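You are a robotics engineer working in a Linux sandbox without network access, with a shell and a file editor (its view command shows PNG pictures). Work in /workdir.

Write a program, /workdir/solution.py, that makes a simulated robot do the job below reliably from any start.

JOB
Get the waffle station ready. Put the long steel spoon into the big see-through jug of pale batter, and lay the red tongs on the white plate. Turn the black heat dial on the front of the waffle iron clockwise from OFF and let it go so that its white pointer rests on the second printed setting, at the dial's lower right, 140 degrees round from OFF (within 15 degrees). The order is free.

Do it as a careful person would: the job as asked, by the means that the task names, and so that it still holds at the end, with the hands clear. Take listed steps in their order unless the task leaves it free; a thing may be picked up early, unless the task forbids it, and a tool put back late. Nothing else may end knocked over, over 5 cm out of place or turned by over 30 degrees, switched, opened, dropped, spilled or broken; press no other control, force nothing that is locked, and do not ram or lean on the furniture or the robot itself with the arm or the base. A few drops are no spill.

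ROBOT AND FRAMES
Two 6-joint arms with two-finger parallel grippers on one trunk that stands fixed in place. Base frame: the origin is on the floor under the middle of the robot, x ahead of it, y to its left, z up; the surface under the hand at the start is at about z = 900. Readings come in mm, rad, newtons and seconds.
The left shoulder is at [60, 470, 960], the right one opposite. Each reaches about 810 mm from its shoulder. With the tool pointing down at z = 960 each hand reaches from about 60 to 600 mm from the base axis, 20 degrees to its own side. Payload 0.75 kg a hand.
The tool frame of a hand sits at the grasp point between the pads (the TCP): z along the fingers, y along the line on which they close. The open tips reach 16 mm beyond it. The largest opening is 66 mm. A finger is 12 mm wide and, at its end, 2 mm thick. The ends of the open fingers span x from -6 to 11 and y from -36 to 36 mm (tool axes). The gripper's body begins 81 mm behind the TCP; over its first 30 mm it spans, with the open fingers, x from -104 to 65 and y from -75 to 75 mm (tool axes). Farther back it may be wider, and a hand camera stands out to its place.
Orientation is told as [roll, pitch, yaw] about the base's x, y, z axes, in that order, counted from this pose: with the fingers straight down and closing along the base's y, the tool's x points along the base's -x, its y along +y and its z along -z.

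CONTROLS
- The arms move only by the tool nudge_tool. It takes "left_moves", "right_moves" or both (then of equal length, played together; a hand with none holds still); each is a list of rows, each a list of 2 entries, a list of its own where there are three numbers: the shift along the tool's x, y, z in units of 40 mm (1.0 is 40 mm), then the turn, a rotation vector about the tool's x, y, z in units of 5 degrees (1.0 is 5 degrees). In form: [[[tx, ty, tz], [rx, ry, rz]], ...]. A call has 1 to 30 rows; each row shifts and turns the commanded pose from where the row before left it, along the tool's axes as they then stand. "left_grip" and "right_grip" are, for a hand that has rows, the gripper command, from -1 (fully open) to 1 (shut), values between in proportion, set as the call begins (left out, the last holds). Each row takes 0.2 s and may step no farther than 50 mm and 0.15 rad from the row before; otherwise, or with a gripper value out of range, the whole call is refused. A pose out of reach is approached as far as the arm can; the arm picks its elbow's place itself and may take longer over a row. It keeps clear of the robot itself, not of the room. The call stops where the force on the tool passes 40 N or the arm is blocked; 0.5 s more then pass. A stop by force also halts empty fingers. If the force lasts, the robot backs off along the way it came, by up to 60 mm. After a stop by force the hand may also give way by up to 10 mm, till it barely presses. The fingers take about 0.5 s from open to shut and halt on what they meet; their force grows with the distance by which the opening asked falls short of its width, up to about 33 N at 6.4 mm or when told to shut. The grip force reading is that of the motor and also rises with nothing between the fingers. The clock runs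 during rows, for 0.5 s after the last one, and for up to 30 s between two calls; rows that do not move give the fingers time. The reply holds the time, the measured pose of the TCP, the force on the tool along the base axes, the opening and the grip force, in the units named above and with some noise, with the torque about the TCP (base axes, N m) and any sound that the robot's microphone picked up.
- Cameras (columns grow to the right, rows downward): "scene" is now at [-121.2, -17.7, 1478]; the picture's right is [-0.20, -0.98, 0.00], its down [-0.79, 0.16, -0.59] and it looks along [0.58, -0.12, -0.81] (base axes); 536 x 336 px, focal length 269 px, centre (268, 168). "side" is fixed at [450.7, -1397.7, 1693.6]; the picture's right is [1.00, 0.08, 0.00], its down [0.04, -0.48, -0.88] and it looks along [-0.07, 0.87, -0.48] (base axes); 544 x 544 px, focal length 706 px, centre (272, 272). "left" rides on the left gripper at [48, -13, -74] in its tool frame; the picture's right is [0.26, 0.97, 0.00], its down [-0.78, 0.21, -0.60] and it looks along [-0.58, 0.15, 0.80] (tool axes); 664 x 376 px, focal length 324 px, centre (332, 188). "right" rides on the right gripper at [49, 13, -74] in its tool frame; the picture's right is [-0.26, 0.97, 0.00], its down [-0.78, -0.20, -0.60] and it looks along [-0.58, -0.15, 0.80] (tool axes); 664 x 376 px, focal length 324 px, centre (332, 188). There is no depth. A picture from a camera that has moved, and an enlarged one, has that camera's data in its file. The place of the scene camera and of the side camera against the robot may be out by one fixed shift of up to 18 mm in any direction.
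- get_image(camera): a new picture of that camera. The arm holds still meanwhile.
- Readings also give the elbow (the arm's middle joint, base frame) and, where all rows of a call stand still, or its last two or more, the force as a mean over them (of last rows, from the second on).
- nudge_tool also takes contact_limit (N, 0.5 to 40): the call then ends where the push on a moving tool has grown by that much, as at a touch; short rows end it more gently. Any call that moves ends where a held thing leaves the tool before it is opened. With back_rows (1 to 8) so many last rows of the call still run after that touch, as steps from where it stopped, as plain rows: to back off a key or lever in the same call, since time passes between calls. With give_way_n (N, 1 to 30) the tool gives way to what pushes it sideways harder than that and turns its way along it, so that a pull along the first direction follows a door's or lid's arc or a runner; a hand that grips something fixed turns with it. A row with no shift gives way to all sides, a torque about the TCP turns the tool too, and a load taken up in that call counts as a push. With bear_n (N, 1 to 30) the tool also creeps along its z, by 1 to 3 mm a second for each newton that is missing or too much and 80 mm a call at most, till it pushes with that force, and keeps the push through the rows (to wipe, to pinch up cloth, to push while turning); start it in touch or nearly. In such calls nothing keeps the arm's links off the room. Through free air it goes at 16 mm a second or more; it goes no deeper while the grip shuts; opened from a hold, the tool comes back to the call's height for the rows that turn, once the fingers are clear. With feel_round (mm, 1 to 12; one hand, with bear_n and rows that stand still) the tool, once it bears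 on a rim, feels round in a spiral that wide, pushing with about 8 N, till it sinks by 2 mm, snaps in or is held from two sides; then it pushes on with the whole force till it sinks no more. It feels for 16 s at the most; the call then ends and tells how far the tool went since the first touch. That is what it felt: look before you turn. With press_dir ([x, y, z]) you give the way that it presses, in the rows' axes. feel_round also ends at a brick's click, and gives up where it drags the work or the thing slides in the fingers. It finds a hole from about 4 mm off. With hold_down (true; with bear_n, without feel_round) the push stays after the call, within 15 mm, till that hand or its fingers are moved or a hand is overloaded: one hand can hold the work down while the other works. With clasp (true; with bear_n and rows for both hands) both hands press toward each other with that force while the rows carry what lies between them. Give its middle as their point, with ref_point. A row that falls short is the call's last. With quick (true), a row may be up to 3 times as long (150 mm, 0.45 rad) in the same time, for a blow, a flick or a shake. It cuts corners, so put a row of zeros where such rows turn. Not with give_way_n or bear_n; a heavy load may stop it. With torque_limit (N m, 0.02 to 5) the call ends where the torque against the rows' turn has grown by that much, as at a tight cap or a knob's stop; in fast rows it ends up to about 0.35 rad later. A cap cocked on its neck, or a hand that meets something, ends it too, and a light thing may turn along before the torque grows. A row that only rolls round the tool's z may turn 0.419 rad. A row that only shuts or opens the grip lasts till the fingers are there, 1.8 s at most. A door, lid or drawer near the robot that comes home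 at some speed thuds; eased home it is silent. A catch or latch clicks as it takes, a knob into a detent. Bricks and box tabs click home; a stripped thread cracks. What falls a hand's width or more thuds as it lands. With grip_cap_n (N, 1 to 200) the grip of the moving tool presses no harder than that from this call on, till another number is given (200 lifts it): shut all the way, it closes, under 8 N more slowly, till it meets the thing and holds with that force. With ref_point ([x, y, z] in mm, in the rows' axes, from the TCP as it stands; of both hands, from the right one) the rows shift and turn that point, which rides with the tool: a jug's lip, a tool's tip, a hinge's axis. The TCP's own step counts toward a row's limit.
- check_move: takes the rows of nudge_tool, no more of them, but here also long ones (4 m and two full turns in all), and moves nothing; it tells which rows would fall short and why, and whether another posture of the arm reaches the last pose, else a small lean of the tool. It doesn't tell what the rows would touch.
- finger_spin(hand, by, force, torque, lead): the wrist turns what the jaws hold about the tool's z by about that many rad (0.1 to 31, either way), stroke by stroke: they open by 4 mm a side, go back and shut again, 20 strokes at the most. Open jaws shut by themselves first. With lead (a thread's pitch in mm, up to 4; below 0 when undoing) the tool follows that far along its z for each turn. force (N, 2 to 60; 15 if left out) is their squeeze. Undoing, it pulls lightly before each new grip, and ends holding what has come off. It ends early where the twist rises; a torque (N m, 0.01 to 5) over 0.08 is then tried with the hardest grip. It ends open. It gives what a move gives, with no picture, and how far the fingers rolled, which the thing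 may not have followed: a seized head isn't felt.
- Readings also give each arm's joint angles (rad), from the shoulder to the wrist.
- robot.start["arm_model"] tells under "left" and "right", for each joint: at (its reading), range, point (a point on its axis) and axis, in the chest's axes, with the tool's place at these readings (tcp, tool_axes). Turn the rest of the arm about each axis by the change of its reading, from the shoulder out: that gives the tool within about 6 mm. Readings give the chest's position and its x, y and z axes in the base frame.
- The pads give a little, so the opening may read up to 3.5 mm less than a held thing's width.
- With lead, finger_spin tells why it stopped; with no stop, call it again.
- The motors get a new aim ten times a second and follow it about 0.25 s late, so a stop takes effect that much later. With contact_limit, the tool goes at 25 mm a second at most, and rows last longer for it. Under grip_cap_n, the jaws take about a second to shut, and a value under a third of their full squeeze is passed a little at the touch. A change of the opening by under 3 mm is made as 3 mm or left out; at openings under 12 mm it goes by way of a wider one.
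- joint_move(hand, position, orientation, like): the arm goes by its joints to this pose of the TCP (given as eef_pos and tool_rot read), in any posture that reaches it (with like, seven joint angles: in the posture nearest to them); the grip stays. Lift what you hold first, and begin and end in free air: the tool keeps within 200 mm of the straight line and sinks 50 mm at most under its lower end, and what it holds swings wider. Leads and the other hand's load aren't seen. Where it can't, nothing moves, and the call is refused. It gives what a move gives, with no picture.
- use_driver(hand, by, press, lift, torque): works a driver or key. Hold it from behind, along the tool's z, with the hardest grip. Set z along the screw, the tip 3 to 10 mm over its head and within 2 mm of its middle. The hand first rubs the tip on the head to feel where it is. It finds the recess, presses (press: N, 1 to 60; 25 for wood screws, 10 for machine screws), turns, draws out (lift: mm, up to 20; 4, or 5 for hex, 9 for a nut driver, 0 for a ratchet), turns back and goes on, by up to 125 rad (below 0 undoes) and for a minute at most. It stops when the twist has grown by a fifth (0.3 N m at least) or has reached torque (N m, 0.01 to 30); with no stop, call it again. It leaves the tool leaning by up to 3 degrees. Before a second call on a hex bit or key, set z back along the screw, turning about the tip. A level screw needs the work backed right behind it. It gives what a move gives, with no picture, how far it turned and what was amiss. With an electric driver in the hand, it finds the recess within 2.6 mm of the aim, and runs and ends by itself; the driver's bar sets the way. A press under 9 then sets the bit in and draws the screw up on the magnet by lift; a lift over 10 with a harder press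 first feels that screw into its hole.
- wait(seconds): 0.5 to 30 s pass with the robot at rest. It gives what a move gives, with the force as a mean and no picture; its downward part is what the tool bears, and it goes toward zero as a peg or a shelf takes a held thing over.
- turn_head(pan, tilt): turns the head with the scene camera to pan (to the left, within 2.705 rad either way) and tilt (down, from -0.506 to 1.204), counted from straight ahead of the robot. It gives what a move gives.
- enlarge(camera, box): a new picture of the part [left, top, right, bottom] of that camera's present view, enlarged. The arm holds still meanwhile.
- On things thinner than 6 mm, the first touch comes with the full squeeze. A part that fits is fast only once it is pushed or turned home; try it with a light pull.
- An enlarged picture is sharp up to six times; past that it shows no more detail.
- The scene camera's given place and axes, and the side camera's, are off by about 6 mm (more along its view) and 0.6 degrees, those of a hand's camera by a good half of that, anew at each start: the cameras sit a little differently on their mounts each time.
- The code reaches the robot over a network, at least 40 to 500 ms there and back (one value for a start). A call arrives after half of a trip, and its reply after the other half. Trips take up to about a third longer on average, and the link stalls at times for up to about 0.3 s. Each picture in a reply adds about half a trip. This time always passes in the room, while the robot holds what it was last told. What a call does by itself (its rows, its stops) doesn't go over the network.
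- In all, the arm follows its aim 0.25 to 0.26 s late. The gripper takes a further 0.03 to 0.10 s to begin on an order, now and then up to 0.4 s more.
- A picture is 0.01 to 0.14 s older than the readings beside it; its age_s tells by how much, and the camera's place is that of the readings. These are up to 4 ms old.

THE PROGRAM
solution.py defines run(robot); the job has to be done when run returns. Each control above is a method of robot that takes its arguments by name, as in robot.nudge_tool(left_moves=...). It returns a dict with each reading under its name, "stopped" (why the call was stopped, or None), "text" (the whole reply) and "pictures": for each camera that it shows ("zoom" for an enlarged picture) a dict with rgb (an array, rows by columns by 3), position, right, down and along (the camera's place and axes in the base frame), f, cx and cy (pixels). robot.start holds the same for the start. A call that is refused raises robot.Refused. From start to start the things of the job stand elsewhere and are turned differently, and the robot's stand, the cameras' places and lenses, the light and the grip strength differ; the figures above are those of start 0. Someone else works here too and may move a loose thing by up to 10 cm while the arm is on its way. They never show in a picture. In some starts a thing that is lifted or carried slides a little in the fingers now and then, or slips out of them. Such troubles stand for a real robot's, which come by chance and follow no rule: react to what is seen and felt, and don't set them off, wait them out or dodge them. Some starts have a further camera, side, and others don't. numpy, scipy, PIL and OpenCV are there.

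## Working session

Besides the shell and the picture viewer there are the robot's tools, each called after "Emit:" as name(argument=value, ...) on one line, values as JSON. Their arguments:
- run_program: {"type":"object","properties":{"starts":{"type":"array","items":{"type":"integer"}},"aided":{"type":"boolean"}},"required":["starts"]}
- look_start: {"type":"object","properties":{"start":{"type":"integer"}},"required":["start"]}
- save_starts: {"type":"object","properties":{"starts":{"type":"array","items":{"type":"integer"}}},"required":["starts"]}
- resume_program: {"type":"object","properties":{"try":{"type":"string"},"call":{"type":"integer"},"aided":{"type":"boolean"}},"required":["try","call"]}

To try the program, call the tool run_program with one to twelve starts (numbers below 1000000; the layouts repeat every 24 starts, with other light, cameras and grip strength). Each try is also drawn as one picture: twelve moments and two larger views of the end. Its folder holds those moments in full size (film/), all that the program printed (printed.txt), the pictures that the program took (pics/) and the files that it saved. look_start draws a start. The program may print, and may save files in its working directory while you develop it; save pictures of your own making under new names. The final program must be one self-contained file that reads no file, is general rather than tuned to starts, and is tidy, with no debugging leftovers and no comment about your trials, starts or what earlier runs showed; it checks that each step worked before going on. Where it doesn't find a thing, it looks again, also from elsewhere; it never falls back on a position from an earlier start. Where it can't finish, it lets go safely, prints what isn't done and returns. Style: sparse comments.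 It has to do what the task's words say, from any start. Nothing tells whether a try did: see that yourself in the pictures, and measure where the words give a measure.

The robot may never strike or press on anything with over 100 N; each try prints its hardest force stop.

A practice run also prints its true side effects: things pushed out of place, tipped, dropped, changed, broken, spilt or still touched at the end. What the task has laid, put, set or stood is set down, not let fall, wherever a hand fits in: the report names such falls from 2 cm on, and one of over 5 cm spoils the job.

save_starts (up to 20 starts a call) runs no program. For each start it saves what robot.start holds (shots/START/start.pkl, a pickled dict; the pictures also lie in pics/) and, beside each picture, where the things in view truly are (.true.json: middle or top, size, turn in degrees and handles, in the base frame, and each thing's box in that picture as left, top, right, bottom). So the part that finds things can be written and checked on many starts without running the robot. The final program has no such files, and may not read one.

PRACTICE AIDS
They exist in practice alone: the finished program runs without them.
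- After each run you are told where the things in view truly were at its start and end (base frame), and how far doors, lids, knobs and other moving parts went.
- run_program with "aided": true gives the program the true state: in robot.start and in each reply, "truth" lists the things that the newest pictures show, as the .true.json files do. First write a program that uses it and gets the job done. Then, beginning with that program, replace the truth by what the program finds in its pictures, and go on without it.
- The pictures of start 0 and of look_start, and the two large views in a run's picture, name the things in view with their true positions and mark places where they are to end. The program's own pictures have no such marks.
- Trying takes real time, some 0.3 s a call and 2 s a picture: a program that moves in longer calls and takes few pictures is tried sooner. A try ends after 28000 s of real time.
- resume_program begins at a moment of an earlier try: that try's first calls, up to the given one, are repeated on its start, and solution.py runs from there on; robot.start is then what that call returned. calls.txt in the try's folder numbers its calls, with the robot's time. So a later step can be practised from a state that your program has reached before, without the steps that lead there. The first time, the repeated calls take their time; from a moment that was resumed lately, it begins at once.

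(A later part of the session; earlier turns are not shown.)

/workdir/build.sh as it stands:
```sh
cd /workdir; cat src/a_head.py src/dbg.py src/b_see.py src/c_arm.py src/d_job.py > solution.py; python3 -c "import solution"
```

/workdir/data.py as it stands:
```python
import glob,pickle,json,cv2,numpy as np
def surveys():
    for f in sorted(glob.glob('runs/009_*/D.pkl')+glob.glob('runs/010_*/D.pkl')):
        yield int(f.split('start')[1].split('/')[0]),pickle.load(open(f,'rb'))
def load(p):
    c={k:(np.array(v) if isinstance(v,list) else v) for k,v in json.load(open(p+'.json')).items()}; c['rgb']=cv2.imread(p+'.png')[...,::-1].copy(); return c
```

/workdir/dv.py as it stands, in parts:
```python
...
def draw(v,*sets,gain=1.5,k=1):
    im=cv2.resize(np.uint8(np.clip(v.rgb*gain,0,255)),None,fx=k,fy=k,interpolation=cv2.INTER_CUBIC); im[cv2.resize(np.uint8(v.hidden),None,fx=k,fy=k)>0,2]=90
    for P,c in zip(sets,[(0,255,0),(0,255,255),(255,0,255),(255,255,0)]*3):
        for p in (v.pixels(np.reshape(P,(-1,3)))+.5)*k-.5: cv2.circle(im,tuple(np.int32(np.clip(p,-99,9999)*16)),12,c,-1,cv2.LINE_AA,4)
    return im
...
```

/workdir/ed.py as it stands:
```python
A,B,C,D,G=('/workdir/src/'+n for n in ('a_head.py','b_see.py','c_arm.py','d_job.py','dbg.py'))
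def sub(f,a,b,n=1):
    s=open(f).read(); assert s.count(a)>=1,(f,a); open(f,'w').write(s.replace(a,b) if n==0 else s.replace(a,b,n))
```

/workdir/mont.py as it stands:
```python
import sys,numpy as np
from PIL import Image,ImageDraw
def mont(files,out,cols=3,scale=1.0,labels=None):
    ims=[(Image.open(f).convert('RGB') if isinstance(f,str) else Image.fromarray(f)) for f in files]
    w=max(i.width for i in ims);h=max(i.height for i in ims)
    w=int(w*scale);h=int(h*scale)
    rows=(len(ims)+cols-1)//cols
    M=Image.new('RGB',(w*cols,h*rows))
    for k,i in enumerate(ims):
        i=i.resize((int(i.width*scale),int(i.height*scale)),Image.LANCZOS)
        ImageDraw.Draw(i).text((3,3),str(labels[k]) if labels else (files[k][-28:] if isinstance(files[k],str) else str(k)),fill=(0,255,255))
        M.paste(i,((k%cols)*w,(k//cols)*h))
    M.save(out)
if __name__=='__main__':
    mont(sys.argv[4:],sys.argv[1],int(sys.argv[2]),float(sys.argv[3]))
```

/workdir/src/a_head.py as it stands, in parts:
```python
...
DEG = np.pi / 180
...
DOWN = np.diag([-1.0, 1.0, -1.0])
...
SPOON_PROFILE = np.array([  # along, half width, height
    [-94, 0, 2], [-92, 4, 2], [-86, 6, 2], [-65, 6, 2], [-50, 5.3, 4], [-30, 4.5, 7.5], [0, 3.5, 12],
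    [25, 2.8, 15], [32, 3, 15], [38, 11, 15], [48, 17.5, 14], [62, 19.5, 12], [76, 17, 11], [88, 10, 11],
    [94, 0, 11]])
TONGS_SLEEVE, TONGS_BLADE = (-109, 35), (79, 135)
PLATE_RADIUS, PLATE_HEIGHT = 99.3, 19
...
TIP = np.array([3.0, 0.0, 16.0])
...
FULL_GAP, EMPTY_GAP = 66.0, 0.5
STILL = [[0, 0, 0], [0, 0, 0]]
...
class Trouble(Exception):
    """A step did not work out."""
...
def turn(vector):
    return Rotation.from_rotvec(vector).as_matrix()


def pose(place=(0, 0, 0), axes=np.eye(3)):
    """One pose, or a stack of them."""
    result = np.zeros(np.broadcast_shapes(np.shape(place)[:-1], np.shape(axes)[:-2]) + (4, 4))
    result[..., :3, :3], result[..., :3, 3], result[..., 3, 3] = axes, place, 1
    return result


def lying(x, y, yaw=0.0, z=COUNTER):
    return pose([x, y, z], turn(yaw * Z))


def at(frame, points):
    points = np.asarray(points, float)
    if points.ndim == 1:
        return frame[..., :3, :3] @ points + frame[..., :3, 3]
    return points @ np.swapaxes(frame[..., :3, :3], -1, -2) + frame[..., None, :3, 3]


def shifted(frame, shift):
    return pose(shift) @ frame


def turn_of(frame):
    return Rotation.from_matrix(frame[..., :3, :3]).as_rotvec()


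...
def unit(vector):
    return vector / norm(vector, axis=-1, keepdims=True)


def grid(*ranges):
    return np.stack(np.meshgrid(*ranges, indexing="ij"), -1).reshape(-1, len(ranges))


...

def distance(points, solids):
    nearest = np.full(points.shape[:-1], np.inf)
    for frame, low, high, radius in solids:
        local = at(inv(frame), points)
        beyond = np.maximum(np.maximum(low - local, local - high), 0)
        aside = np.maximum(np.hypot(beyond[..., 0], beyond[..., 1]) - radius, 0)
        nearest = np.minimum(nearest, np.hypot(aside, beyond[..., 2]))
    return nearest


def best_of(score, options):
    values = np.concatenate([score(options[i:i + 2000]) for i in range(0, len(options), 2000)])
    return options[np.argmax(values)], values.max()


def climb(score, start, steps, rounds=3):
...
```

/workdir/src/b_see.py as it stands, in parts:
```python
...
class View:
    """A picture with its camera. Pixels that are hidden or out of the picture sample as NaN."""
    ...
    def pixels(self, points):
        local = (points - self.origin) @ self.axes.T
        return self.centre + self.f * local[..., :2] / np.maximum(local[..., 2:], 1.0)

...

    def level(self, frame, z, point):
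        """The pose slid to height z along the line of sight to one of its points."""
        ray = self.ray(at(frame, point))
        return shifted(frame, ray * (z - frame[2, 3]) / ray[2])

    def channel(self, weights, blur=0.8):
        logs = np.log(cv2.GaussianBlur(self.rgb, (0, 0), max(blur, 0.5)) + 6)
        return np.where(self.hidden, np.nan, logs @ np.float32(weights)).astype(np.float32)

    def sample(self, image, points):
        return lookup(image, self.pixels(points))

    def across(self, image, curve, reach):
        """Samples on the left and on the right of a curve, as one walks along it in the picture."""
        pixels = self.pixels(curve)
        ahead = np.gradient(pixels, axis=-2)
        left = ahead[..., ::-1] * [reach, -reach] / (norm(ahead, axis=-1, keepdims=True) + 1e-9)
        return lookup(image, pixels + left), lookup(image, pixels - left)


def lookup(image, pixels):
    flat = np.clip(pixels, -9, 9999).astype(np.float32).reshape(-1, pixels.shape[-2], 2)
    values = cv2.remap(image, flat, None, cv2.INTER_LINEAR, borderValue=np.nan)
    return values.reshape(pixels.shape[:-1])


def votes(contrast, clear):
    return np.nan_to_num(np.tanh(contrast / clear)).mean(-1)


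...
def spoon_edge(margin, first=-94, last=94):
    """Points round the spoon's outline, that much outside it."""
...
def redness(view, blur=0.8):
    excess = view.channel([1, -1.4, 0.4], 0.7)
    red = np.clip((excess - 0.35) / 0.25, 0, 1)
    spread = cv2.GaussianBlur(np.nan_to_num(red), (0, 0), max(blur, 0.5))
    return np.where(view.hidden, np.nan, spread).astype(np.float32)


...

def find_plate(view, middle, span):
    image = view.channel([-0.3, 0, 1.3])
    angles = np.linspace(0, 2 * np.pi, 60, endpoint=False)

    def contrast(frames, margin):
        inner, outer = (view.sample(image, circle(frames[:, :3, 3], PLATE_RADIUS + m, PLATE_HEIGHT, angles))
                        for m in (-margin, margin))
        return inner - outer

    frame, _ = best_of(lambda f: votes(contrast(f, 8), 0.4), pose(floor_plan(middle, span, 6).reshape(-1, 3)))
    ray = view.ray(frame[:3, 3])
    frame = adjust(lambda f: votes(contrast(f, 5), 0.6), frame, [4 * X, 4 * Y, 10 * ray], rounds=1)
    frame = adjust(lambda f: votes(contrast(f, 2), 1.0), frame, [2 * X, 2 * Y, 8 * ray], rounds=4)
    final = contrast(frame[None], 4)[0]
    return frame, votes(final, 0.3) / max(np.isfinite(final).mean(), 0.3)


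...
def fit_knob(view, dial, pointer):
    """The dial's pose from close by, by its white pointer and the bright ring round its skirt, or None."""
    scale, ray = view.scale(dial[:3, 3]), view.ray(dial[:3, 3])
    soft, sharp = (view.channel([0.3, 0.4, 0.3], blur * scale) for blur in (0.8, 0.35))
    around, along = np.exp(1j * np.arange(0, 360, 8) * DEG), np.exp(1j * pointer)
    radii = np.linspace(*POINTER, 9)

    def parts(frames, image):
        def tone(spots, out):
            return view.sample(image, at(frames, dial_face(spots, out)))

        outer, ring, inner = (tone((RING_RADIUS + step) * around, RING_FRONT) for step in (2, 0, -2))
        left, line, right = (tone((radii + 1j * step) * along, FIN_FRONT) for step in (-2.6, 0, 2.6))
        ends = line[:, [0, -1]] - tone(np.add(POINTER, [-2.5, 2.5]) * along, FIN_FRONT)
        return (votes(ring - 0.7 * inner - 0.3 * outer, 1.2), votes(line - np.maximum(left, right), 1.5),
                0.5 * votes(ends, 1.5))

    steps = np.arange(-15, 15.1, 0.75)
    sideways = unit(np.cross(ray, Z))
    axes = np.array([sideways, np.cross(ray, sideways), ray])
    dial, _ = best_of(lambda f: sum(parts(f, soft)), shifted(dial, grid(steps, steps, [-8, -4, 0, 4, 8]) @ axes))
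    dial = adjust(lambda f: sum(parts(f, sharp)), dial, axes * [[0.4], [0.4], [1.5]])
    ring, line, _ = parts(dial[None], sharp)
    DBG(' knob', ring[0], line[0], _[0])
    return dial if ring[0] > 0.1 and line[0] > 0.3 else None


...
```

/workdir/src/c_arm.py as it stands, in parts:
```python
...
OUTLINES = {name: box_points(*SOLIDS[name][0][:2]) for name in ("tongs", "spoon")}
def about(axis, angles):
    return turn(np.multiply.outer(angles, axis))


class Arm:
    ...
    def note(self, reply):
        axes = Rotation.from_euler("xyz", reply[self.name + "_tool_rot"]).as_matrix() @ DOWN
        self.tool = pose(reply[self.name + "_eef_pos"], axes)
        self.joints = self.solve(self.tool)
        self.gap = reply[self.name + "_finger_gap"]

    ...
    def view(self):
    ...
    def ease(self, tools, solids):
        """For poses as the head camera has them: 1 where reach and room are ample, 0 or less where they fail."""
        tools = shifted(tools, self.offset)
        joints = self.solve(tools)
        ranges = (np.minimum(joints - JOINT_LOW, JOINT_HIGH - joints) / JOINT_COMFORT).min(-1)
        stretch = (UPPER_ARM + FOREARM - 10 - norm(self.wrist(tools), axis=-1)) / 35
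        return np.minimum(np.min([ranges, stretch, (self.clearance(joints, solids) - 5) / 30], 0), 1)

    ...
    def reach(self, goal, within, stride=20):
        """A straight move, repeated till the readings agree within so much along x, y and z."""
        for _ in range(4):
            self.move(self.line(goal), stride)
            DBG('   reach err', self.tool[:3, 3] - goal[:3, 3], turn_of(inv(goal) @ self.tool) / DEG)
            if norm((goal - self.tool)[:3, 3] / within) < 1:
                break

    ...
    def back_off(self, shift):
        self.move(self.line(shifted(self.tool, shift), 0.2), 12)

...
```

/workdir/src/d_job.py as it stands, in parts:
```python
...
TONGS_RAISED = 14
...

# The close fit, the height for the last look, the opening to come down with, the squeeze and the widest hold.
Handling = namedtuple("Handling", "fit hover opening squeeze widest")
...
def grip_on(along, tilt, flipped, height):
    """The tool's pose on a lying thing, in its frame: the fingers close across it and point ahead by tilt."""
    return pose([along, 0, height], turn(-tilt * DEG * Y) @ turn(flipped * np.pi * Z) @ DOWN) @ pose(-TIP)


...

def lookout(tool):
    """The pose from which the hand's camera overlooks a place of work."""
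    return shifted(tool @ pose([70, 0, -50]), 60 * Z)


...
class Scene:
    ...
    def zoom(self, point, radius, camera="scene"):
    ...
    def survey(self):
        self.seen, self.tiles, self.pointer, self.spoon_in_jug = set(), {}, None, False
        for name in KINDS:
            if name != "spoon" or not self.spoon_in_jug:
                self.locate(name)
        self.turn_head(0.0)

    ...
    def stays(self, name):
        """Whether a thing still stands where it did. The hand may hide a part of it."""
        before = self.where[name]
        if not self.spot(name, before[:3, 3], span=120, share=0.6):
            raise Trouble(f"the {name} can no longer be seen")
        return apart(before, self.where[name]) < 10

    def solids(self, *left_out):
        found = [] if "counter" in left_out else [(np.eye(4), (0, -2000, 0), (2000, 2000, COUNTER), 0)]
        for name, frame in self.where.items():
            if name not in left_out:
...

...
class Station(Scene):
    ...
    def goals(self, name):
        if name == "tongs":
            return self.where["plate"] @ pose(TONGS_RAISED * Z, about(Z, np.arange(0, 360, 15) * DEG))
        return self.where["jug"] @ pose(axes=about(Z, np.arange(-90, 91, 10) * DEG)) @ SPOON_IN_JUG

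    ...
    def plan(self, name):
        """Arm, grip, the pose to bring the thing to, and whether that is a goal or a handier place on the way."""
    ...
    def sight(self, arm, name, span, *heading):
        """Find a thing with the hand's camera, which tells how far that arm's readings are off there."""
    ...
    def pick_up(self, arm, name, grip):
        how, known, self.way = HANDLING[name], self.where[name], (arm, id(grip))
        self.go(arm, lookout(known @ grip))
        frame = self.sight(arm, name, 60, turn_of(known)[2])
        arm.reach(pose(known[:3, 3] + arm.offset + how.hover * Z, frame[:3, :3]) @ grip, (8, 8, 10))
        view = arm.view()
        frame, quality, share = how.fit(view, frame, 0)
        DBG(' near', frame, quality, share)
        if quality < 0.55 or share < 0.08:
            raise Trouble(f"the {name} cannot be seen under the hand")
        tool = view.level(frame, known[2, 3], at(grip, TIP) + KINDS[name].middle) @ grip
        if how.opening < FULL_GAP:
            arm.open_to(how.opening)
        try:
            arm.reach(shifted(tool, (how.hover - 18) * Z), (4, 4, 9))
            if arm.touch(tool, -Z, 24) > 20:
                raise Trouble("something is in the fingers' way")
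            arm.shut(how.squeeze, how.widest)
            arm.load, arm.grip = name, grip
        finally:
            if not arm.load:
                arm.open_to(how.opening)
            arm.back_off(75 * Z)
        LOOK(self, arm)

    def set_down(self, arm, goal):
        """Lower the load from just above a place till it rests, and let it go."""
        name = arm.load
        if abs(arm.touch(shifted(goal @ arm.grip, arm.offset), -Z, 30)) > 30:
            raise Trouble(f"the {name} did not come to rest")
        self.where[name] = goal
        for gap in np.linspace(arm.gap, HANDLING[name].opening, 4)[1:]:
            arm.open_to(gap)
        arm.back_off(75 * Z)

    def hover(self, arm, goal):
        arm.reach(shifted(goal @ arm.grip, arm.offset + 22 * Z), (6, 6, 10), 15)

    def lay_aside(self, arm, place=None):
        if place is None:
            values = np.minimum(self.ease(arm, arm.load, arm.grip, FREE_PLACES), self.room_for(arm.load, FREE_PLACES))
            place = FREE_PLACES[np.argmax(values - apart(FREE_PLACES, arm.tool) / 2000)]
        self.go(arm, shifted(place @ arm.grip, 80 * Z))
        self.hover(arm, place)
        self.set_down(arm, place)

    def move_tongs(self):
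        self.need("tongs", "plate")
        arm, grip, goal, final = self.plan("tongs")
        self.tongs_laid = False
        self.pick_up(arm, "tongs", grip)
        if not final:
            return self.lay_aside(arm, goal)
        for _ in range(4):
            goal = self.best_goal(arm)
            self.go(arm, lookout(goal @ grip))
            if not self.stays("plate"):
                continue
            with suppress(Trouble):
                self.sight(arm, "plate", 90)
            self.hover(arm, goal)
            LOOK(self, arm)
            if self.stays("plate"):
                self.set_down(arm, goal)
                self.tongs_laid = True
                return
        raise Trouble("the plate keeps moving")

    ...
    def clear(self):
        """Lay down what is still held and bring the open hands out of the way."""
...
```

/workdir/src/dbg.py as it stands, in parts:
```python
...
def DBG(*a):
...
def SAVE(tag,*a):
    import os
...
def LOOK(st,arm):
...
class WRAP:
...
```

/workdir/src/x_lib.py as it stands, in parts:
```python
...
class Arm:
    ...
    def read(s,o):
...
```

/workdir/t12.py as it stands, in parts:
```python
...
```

View /workdir/v/m.png

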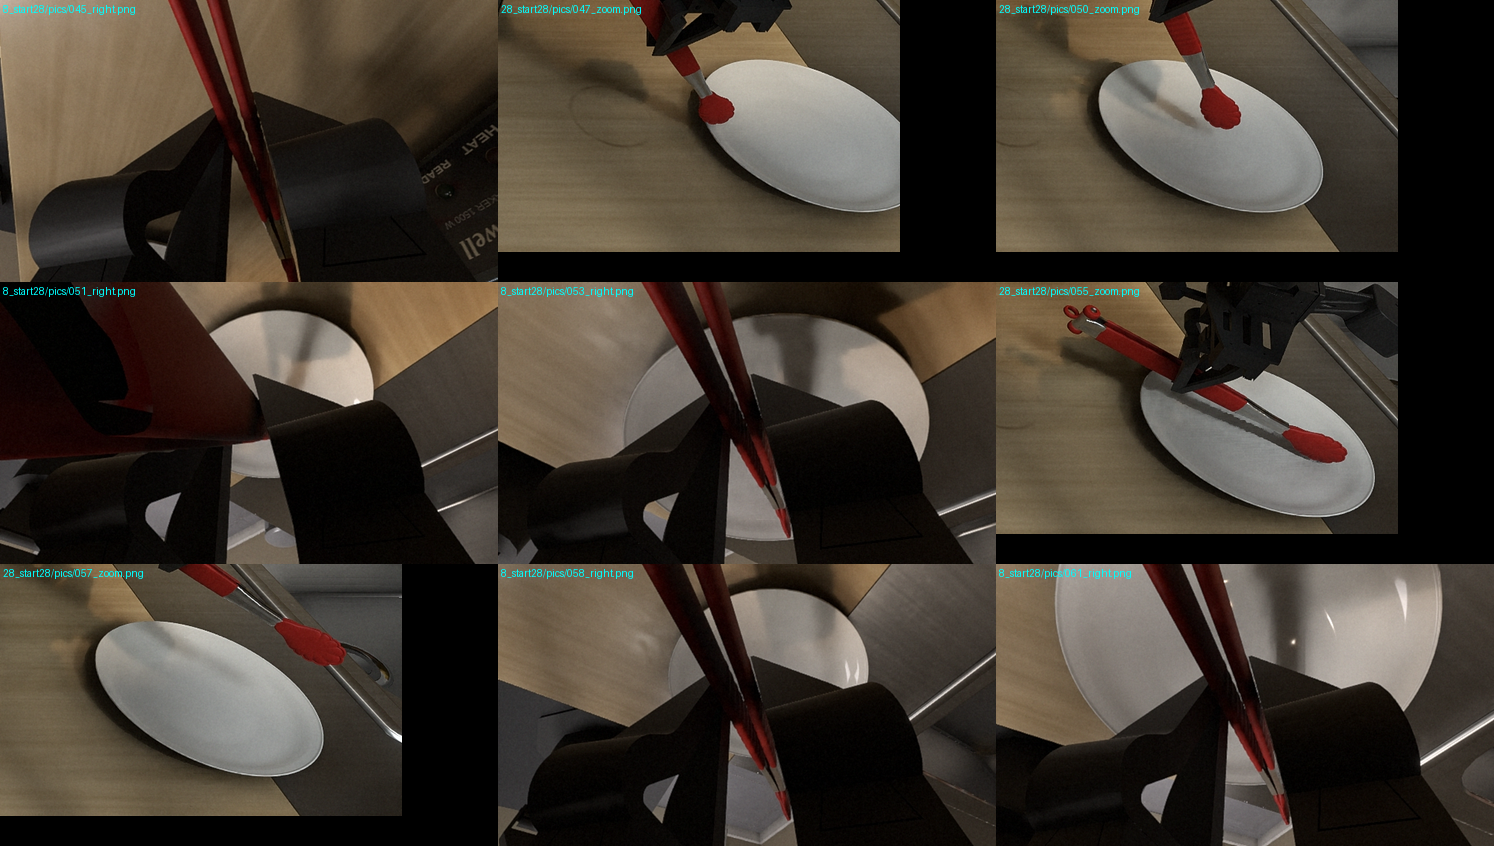

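```bash
cd /workdir && cat > src/x_com.py <<'E'


def run(robot):
    global QUIET
    QUIET=True
    st=Station(WRAP(robot)); arm=st.arms[1]
    for along in (-20,-8,4,16):
        st.clear(); st.survey()
        here=st.where['tongs']; grip=grip_on(along,0,0,4)
        if st.ease(arm,'tongs',grip,here)<st.ease(arm,'tongs',grip_on(along,0,1,4),here): grip=grip_on(along,0,1,4)
        try:
            st.pick_up(arm,'tongs',grip)
        except Trouble as e: print(e); continue
        def snap():
            F=shifted(arm.tool,-arm.offset); v=st.zoom(F[:3,3],260); SAVE('com',v,F,grip,'tongs')
        snap()
        for g in (16,24):
            r=robot.nudge_tool(right_moves=[STILL]*5,right_grip=1-2*g/66); arm.note(r); snap()
            print(along,g,arm.gap,r['right_gripper_force'],[t['centre'] for t in r['truth'] if t['name']=='tongs'])
        arm.back_off(-50*Z); st.set_down(arm,here)
E
cat src/a_head.py src/dbg.py src/b_see.py src/c_arm.py src/d_job.py src/x_com.py > solution.py
```

```text
(no output)
```

Emit:
run_program(starts=[8], aided=true)

```text
start 8: the program ran to its end; ended at 202 s after 140 calls; force stops 0; side effects: none; picture: runs/029_start8/film.png
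truly, at the start (base frame, mm): spoon middle [326.0, 217.0, 909.0], turned 89.0 degrees; batter jug middle [593.0, 244.0, 973.0], turned -175.0 degrees; tongs middle [363.0, -196.0, 915.0], turned -124.0 degrees; side plate middle [362.0, -484.0, 910.0], turned -22.0 degrees; waffle heat dial middle [582.0, -19.0, 964.0], turned to 0.0 degrees (shut 0.0, open 210.0)
truly, at the end (base frame, mm): spoon middle [326.0, 217.0, 909.0], turned 89.0 degrees; batter jug middle [593.0, 244.0, 973.0], turned -175.0 degrees; tongs middle [377.0, -200.0, 915.0], turned -122.0 degrees; side plate middle [362.0, -484.0, 910.0], turned -22.0 degrees; waffle heat dial middle [582.0, -19.0, 964.0], turned to 0.0 degrees (shut 0.0, open 210.0); top counter unit drawer middle [502.0, -149.0, 779.0], slid to 0.0 (shut 0.0, open 475.0); second counter unit drawer middle [502.0, -149.0, 635.0], slid to 0.0 (shut 0.0, open 475.0); waffle iron lid middle [761.0, -118.0, 1127.0], turned to -0.0 degrees (shut 0.0, open 86.0)
truly, parts that move: waffle heat dial turns from 0 (shut) to 210 (open) degrees: 0 at the start, 0 to 0 on the way, 0 at the end; top counter unit drawer slides from 0 (shut) to 475 (open) mm: 0 at the start, 0 to 0 on the way, 0 at the end; second counter unit drawer slides from 0 (shut) to 475 (open) mm: 0 at the start, 0 to 0 on the way, 0 at the end; waffle iron lid turns from 0 (shut) to 86 (open) degrees: -0 at the start, -0 to -0 on the way, -0 at the end; third counter unit drawer slides from 0 (shut) to 475 (open) mm: 0 at the start, 0 to 0 on the way, 0 at the end
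-20 16 15.7 4.5 [[351.0, -188.0, 983.0]]
-20 24 25.0 3.0 [[356.0, -191.0, 983.0]]
-8 16 15.4 4.3 [[354.0, -187.0, 986.0]]
-8 24 23.7 3.7 [[357.0, -191.0, 985.0]]
4 16 17.0 3.2 [[360.0, -188.0, 990.0]]
4 24 25.0 3.2 [[363.0, -190.0, 990.0]]
16 16 14.4 3.6 [[363.0, -188.0, 990.0]]
16 24 23.0 3.2 [[366.0, -190.0, 981.0]]
```

```bash
cd /workdir && bash build.sh; python3 - <<'E'
from dv import *
ims=[]
for k in range(12):
    try: c=pickle.load(open(f'runs/029_start8/com{k}.pkl','rb'))[0]; ims.append(cv2.resize(c['rgb'],(400,252)))
    except Exception: ims.append(np.zeros((252,400,3),np.uint8))
cv2.imwrite('v/m.png',np.vstack([np.hstack(ims[i:i+3]) for i in range(0,12,3)])[...,::-1])
E
```

```text
(no output)
```

View /workdir/v/m.png

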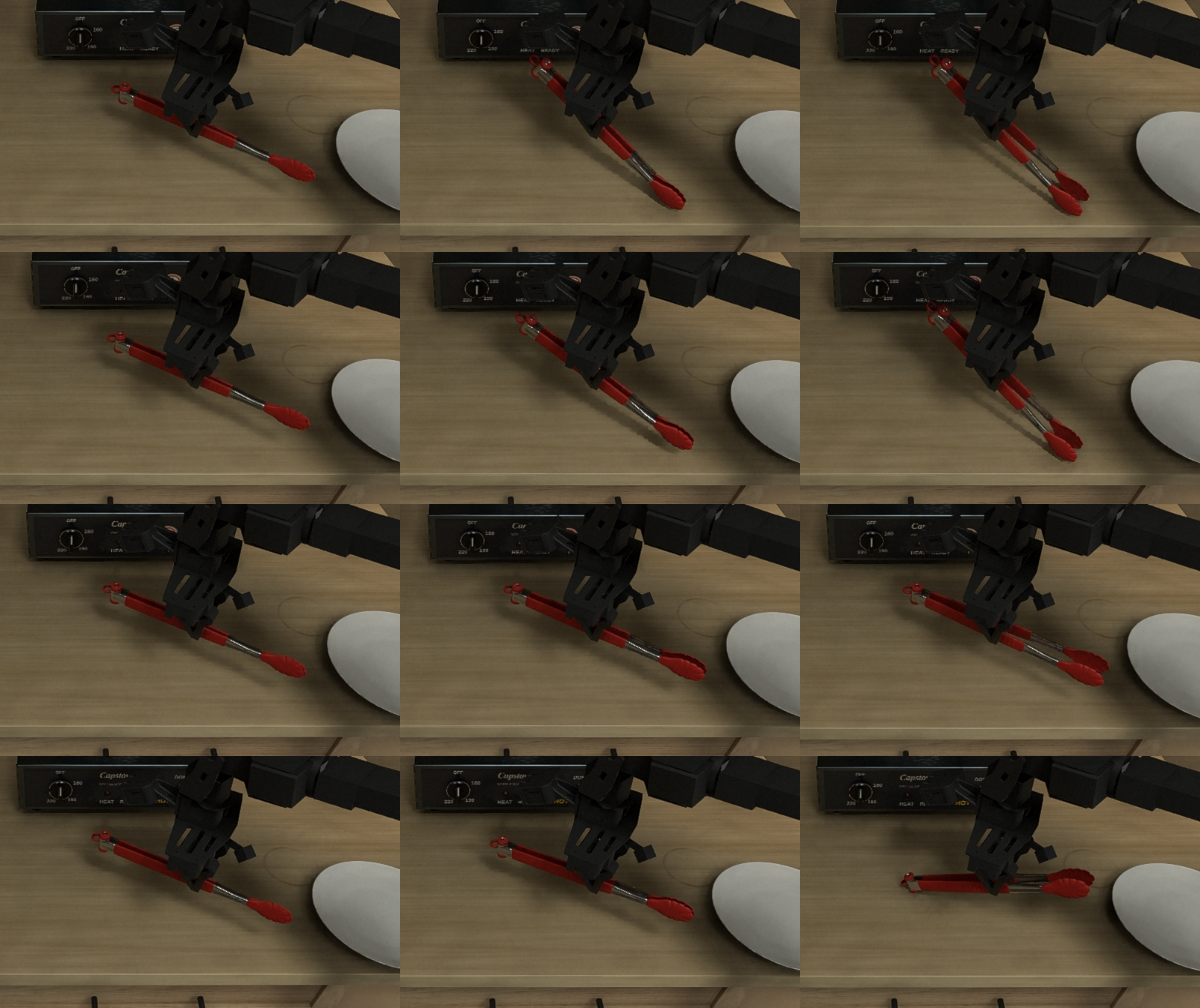

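```bash
cd /workdir && python3 - <<'E'
from dv import *
ims=[]
for p in sorted(glob.glob('runs/02[38]*/held*.pkl')):
    c,F,J,g=pickle.load(open(p,'rb')); v=View(c)
    ims.append(cv2.resize(draw(v,at(F,SPOON_PROFILE*[1,0,1]),gain=1.6),(500,315)))
print(len(ims)); ims+=[ims[0]*0]*3
cv2.imwrite('v/m.png',np.vstack([np.hstack(ims[i:i+3]) for i in range(0,min(12,len(ims)-3),3)])[...,::-1])
E
```

```text
10
```

View /workdir/v/m.png

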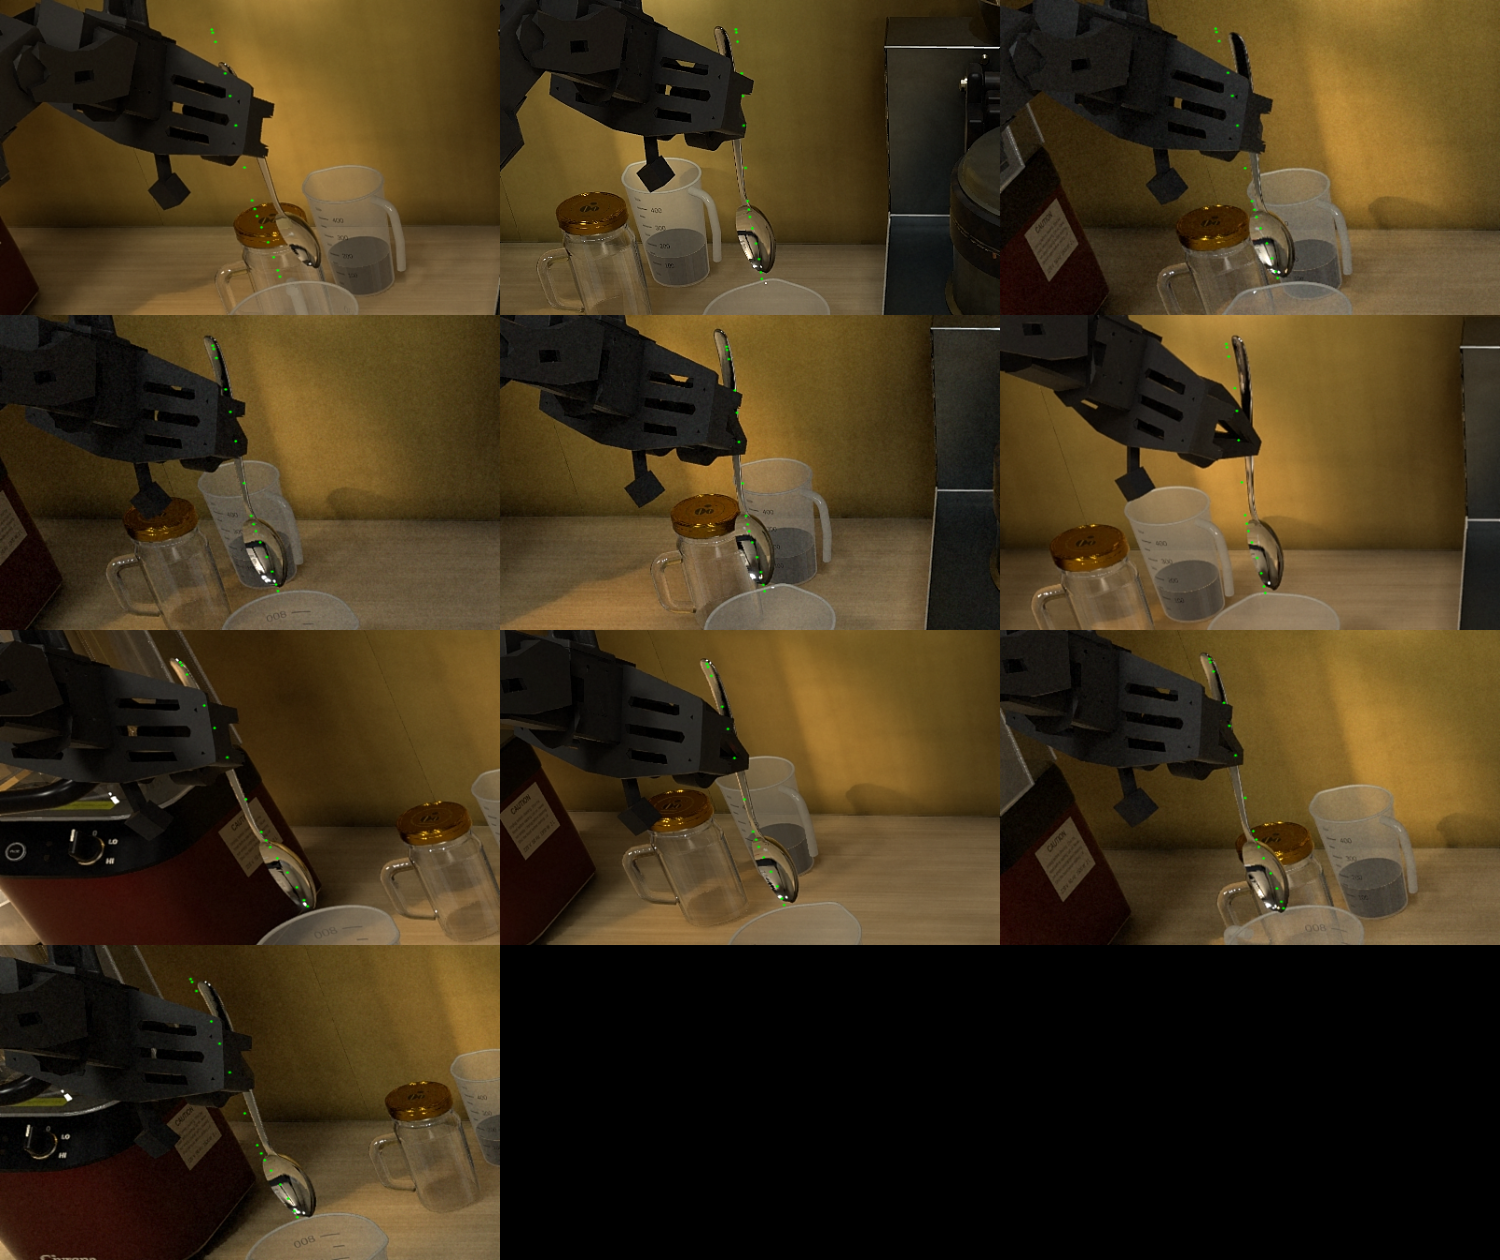

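```bash
cd /workdir && python3 - <<'E'
from ed import *
sub(B,'''def find_plate(''','''def held_tongs(view, near):
    """A function that tells how well shut tongs fit at each of some poses."""
    red = redness(view, 5 * view.scale(near))
    along = np.r_[np.linspace(-104, 30, 12), np.linspace(85, 128, 6), 47, 57, 67, 148]
    points = np.stack([along, 0 * along, 0 * along + 15], -1)
    weights = np.r_[np.ones(18), -np.ones(4)] / 18
    return lambda frames: np.nan_to_num(view.sample(red, at(frames, points))) @ weights


def held_spoon(view, near):
    """A function that tells how well the spoon's neck and bowl fit at each of some poses."""
    scale = view.scale(near)
    bright, tint = (view.channel(weights, 0.6 * scale) for weights in ([0.4, 0.4, 0.2], [0.7, 0.3, -1]))

    def score(frames):
        total = 0
        for edge, image in itertools.product(np.split(spoon_edge(0, -5), 2), (bright, tint)):
            left, right = view.across(image, at(frames, edge), 1.8 * scale)
            total += votes(np.abs(left - right), 0.4) / 4
        return total

    return score


def fit_swing(view, frame, pinch, held):
    """How far a held thing has swung about the pinch, how well that fits, and how well it fits unswung."""
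    score, ray = held(view, frame[:3, 3]), view.ray(frame[:3, 3])
    sideways, steps = unit(np.cross(ray, Z)), np.arange(-18, 18.1, 2.25)
    shifts = grid(steps, steps) @ [sideways, np.cross(ray, sideways)]
    swings = np.arange(-80, 81, 2) * DEG
    fits = np.array([(score(shifted(frame @ swung(swing, pinch), shifts)) - norm(shifts, axis=1) / 500).max()
                     for swing in swings])
    return swings[np.argmax(fits)], fits.max(), fits[np.abs(swings) < 5 * DEG].max()


def find_plate(''')
sub(A,'''def turn_of(''','''def swung(angle, point):
    return pose(point, turn(angle * Y)) @ pose(-point)


def turn_of(''')
E
bash build.sh; cat > t26.py <<'E'
from dv import *
import time
for p in sorted(glob.glob('runs/0[2-9]*/held*.pkl'))+sorted(glob.glob('runs/019*/held*.pkl')):
    c,F,J,g=pickle.load(open(p,'rb')); v=View(c); pin=at(g,8*Z); t=time.time()
    a=fit_swing(v,F,pin,held_spoon); b=fit_swing(v,F@swung(-30*DEG,pin),pin,held_spoon);  c=fit_swing(v,F@swung(100*DEG,pin),pin,held_spoon); d=fit_swing(v,F@swung(-100*DEG,pin),pin,held_spoon)
    print(p[5:17],round(a[0]/DEG),np.round(a[1:],2).tolist(),round(b[0]/DEG),round(b[2],2),round(c[1],2),round(d[1],2),round(time.time()-t,1))
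for k in range(12):
    c,T,g,_=pickle.load(open(f'runs/029_start8/com{k}.pkl','rb')); a=fit_swing(View(c),T@inv(g),at(g,8*Z),held_tongs); print(round(a[0]/DEG),np.round(a[1:],2).tolist(),end='; ')
E
python3 t26.py
```

```text
023_start1/h 18 [0.59, 0.4] 48 0.2 0.56 0.51 1.1
023_start16/ 10 [0.53, 0.53] 40 0.32 0.33 0.51 1.1
023_start17/ -4 [0.52, 0.52] 24 0.34 0.41 0.48 1.2
028_start27/ 0 [0.42, 0.42] -78 0.3 0.36 0.47 1.2
028_start28/ 4 [0.59, 0.59] 34 0.4 0.4 0.51 1.0
028_start30/ 0 [0.53, 0.53] 28 0.27 0.32 0.45 1.0
028_start33/ 4 [0.56, 0.56] 34 0.35 0.41 0.44 1.0
028_start35/ 2 [0.47, 0.47] 32 0.24 0.34 0.45 1.0
028_start36/ 2 [0.63, 0.63] 32 0.37 0.46 0.48 1.0
028_start39/ 2 [0.64, 0.64] 32 0.37 0.38 0.45 1.0
019_start14/ 4 [0.5, 0.5] 34 0.37 0.37 0.42 1.0
019_start17/ -4 [0.52, 0.52] 26 0.32 0.35 0.48 1.0
019_start19/ -2 [0.63, 0.63] 28 0.27 0.36 0.5 1.0
019_start5/h 0 [0.55, 0.55] 30 0.21 0.46 0.57 1.1
019_start7/h -2 [0.66, 0.66] 28 0.33 0.43 0.45 1.1
-6 [0.72, 0.71]; 26 [0.61, 0.2]; 28 [0.59, 0.31]; -6 [0.73, 0.71]; 14 [0.67, 0.43]; 28 [0.61, 0.28]; -4 [0.75, 0.75]; -4 [0.77, 0.77]; 0 [0.74, 0.74]; -4 [0.74, 0.74]; -8 [0.78, 0.73]; -32 [0.81, 0.25]; 
```

```bash
cd /workdir && cat > t27.py <<'E'
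from dv import *
import time
def mk(mode):
  def held(view,near):
    scale=view.scale(near)
    chans=[view.channel(w,0.6*scale) for w in ([.4,.4,.2],[.7,.3,-1])]
    T=0
    for c,w in zip(chans,(1,.5)):
        g=(cv2.Sobel(c,-1,1,0)+1j*cv2.Sobel(c,-1,0,1))*scale/8*w
        T=T+g*g
    T=T/(np.abs(T)+mode[0]**2)
    re,im=(cv2.GaussianBlur(np.float32(x),(0,0),mode[1]*scale) for x in (T.real,T.imag))
    def score(frames):
        tot=0
        for edge in np.split(spoon_edge(0,-5),2):
            px=view.pixels(at(frames,edge)); d=unit(np.gradient(px,axis=-2))@[1j,-1]; d=d*d
            tot+=np.nan_to_num(lookup(re,px)*d.real+lookup(im,px)*d.imag).mean(-1)/2
        return tot
    return score
  return held
Ps=sorted(glob.glob('runs/0[2-9]*/held*.pkl'))+sorted(glob.glob('runs/019*/held*.pkl'))
for mode in ((.05,1.),(.1,1.),(.05,2.),(.1,2)):
  o=[]
  for p in Ps:
    c,F,J,g=pickle.load(open(p,'rb')); v=View(c); pin=at(g,8*Z)
    a=fit_swing(v,F@swung(60*DEG,pin),pin,mk(mode)); c=fit_swing(v,F@swung(a[0]+(60+105)*DEG,pin),pin,mk(mode))
    o.append(f'{a[0]/DEG+60:.0f}:{a[1]*100:.0f}/{c[1]*100:.0f}')
  print(mode,*o)
E
python3 t27.py
```

```text
(0.05, 1.0) 14:46/20 4:45/21 -4:42/27 0:37/25 0:43/25 -2:48/28 4:46/20 0:47/24 0:54/24 2:53/26 2:44/24 -6:44/19 -4:52/21 2:43/20 -2:46/30
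(0.1, 1.0) 14:35/14 0:35/17 -4:33/20 -4:28/22 4:33/18 0:35/25 4:39/16 0:34/20 0:44/17 2:46/20 2:35/17 -6:34/13 -4:42/15 0:33/16 -2:40/21
(0.05, 2.0) 14:37/18 4:37/19 -6:35/21 0:31/22 0:37/19 0:39/24 4:38/17 0:38/21 -2:46/20 2:43/21 2:36/17 -6:34/16 -4:40/17 2:37/18 -6:37/24
(0.1, 2) 14:28/12 4:28/13 -6:26/15 0:22/18 0:27/16 0:28/21 4:32/13 0:28/17 -2:36/15 2:36/16 2:28/12 -4:26/10 -2:32/13 2:28/13 -6:30/19
```

```bash
cd /workdir && python3 - <<'E'
from ed import *
s=open(B).read()
i=s.index('def held_spoon('); j=s.index("def find_plate(")
s=s[:i]+'''def held_spoon(view, near):
    """A function that tells how well the picture's edges follow the spoon's neck and bowl at each of some poses."""
    scale = view.scale(near)
    images = [view.channel(weights, 0.6 * scale) * scale / 8 for weights in ([0.4, 0.4, 0.2], [0.35, 0.15, -0.5])]
    grain = sum((cv2.Sobel(image, -1, 1, 0) + 1j * cv2.Sobel(image, -1, 0, 1)) ** 2 for image in images)
    grain /= np.abs(grain) + 0.05 ** 2
    real, imag = (cv2.GaussianBlur(np.float32(part), (0, 0), scale) for part in (grain.real, grain.imag))

    def score(frames):
        total = 0
        for edge in np.split(spoon_edge(0, -5), 2):
            pixels = view.pixels(at(frames, edge))
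            wanted = (unit(np.gradient(pixels, axis=-2)) @ [1j, -1]) ** 2
            total += np.nan_to_num(lookup(real, pixels) * wanted.real + lookup(imag, pixels) * wanted.imag).mean(-1)
        return total / 2

    return score


def fit_swing(view, frame, pinch, held, swings):
    """By which of these angles a held thing has swung about the pinch; 0 unless that shows clearly."""
    score, steps = held(view, frame[:3, 3]), np.arange(-18, 18.1, 2.25)
    shifts = grid(steps, steps, [0]) @ view.axes_at(frame[:3, 3])
    fits = np.array([(score(shifted(frame @ swung(swing, pinch), shifts)) - norm(shifts, axis=1) / 500).max()
                     for swing in swings])
    DBG(' swing', swings[np.argmax(fits)] / DEG, fits.max(), fits[np.abs(swings) < 7 * DEG].max())
    clear = fits.max() > max(0.33, fits[np.abs(swings) < 7 * DEG].max() + 0.08)
    return swings[np.argmax(fits)] if clear else 0


'''+s[j:]
s=s.replace('''    def level(self''','''    def axes_at(self, point):
        """Two directions across the line of sight to a point and the one along it."""
        ray = self.ray(point)
        sideways = unit(np.cross(ray, Z))
        return np.array([sideways, np.cross(ray, sideways), ray])

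    def level(self''')
s=s.replace('''    sideways = unit(np.cross(ray, Z))
    axes = np.array([sideways, np.cross(ray, sideways), ray])
    dial, _''','''    dial, _''').replace("scale, ray = view.scale(dial[:3, 3]), view.ray(dial[:3, 3])","scale, axes = view.scale(dial[:3, 3]), view.axes_at(dial[:3, 3])")
open(B,'w').write(s)
s=open(A).read()
i=s.index('def distance('); j=s.index("def best_of(")
s=s[:i]+'''def distance(points, solids):
    """How far each point is from the nearest solid; below zero inside one."""
    nearest = np.full(points.shape[:-1], np.inf)
    for frame, low, high, radius in solids:
        local = at(inv(frame), points)
        x, y, z = np.moveaxis(np.maximum(low - local, local - high), -1, 0)
        nearest = np.minimum(nearest, beyond_corner(beyond_corner(x, y) - radius, z))
    return nearest


def beyond_corner(a, b):
    return np.hypot(np.maximum(a, 0), np.maximum(b, 0)) + np.minimum(np.maximum(a, b), 0)


'''+s[j:]
open(A,'w').write(s)
s=open(D).read()
i=s.index('# The close fit, the height'); j=s.index("def lookout(")
s=s[:i]+'''# How a thing is fitted from close by and in the hand, how far it may swing there, the height for the last look,
# the opening to come down with, the squeeze, and the widest hold that counts.
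Handling = namedtuple("Handling", "fit held swings hover opening squeeze widest")
HANDLING = {"tongs": Handling(fit_tongs, held_tongs, np.arange(-80, 81, 2) * DEG, 48, FULL_GAP, 200, 24),
            "spoon": Handling(fit_spoon, held_spoon, np.arange(-20, 91, 2) * DEG, 36, 32, 22, 15)}


def grip_on(along, tilt, flipped, height, cant=0):
    """The tool's pose on a lying thing, in its frame: the fingers close across it and point ahead by tilt."""
    axes = turn(cant * DEG * X) @ turn(-tilt * DEG * Y) @ turn(flipped * np.pi * Z) @ DOWN
    return pose([along, 0, height], axes) @ pose(-TIP)


# Ways to hold each thing: the pose, what speaks against it, and whether the thing can go to its goal so.
GRIPS = {
    "tongs": [(grip_on(TONGS_BALANCE + off, tilt, flipped, 4 + abs(cant) / 2.5, cant),
               abs(tilt) / 150 + abs(off) / 110 + abs(cant) / 40, cant == 0 and abs(off) < 30)
              for off in (0, 22, -25, -55, -85) for tilt in (0, -15, 15, -30, 30) for cant in (0, -15, 15)
              for flipped in (0, 1)],
    "spoon": [(grip_on(-24, 33, flipped, 2), 0.25 * (1 - flipped), True) for flipped in (0, 1)]
             + [(grip_on(along, tilt, flipped, height, cant), abs(tilt) / 150 + abs(cant) / 70, False)
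                for along, height, cant in ((-10, 1, 0), (8, 7, -22), (8, 7, 22))
                for tilt in (0, -25, 25) for flipped in (0, 1)]}


'''+s[j:]
s=s.replace('''    def set_down(self''','''    def swing(self, arm):
        """How far the load has swung in the fingers, as the head camera sees it."""
        how, frame = HANDLING[arm.load], shifted(arm.tool, -arm.offset) @ inv(arm.grip)
        view = self.zoom(frame[:3, 3], 230)
        return fit_swing(view, frame, at(arm.grip, PINCH), how.held, how.swings) if view else 0

    def set_down(self''')
s=s.replace('''    def hover(self, arm, goal):
        arm.reach(shifted(goal @ arm.grip, arm.offset + 22 * Z), (6, 6, 10), 15)''','''    def hover(self, arm, goal, height=22):
        arm.reach(shifted(goal @ arm.grip, arm.offset + height * Z), (6, 6, 10), 15)''')
s=s.replace("shifted(place @ arm.grip, 80 * Z)","shifted(place @ arm.grip, 110 * Z)")
s=s.replace('''                self.sight(arm, "plate", 90)
            self.hover(arm, goal)
''','''                self.sight(arm, "plate", 90)
            if abs(self.swing(arm)) > 20 * DEG:
                raise Trouble("the tongs have swung in the fingers")
            self.hover(arm, goal, 80)
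            self.hover(arm, goal)
''')
s=s.replace('''            LOOK(self, arm)
            if not self.stays("jug"):
''','''            swing = self.swing(arm)
            arm.grip = grip = swung(-swing, at(grip, PINCH)) @ grip
            if swing or not self.stays("jug"):
''').replace("            LOOK(self, arm)\n","").replace("        LOOK(self, arm)\n","")
s=s.replace("PIVOT","PINCH").replace("pose(TONGS_RAISED * Z, about(Z, np.arange(0, 360, 15) * DEG))","pose(TONGS_RAISED * Z, about(Z, np.arange(0, 360, 15) * DEG))")
open(D,'w').write(s)
sub(A,"TONGS_SLEEVE, TONGS_BLADE = (-109, 35), (79, 135)","TONGS_SLEEVE, TONGS_BLADE, TONGS_BALANCE = (-109, 35), (79, 135), 6")
E
bash build.sh; cat > t28.py <<'E'
exec(open('t12.py').read().split('for i,D')[0])
rng=np.random.default_rng(int(sys.argv[1])); res={'tongs':[],'spoon':[]}; t0=time.time()
for i,D in surveys():
    T=D['truth']; L=lambda n: lying(*T[n]['centre'][:2],T[n]['yaw']*DEG)
    W={'dial':pose(T['waffle heat dial']['pivot']),'plate':pose(L('side plate')[:3,3]),'jug':pose(at(L('batter jug'),[-16,0,0])),'tongs':L('tongs')@pose([0,-16,0]),'spoon':L('spoon')}
    for name in res:
      for rep in range(int(sys.argv[2])):
        st.where=dict(W); a=rng.uniform(0,6.28); st.where[name]=shifted(W[name],rng.uniform(60,100)*np.array([np.cos(a),np.sin(a),0]))
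        if name=='spoon': del st.where['tongs']
        P=at(st.where[name],OUTLINES[name])
        if P[:,0].min()<200 or distance(P,st.solids(name,'counter','jug')).min()<5 or norm(P[:,:2]-W['jug'][:2,3],axis=1).min()<65: continue
        log=[]; S.DBG=lambda *a: log.append((a[4],a[5]))
        try: st.plan(name); ok=1
        except Trouble: ok=0
        v=max(l[0] for l in log); res[name].append(v)
        if v<-0.1: print(i%24,name,ok,round(v,2),'ease',round(max(st.ease(arm,name,g,st.where[name]) for arm in st.arms for g,_,_ in GRIPS[name]),2),st.where[name][:2,3].round(),T[name]['yaw'],'dial',W['dial'][:2,3],'jug',W['jug'][:2,3].round())
for k,v in res.items(): print(k,len(v),np.percentile(v,[5,10,25,50]))
print(time.time()-t0)
E
python3 t28.py 0 4
```

```text
camera left [ 0.4  0.8 -2.3] 0.97
camera right [1.7 3.7 4. ] 0.87
15 spoon 1 -0.19 ease 0.12 [484. 279.] 167.0 dial [539.  31.] jug [504. 405.]
tongs 49 [0.6 0.7 0.7 0.9]
spoon 72 [0.5 0.6 0.8 0.9]
285.5842328071594
```

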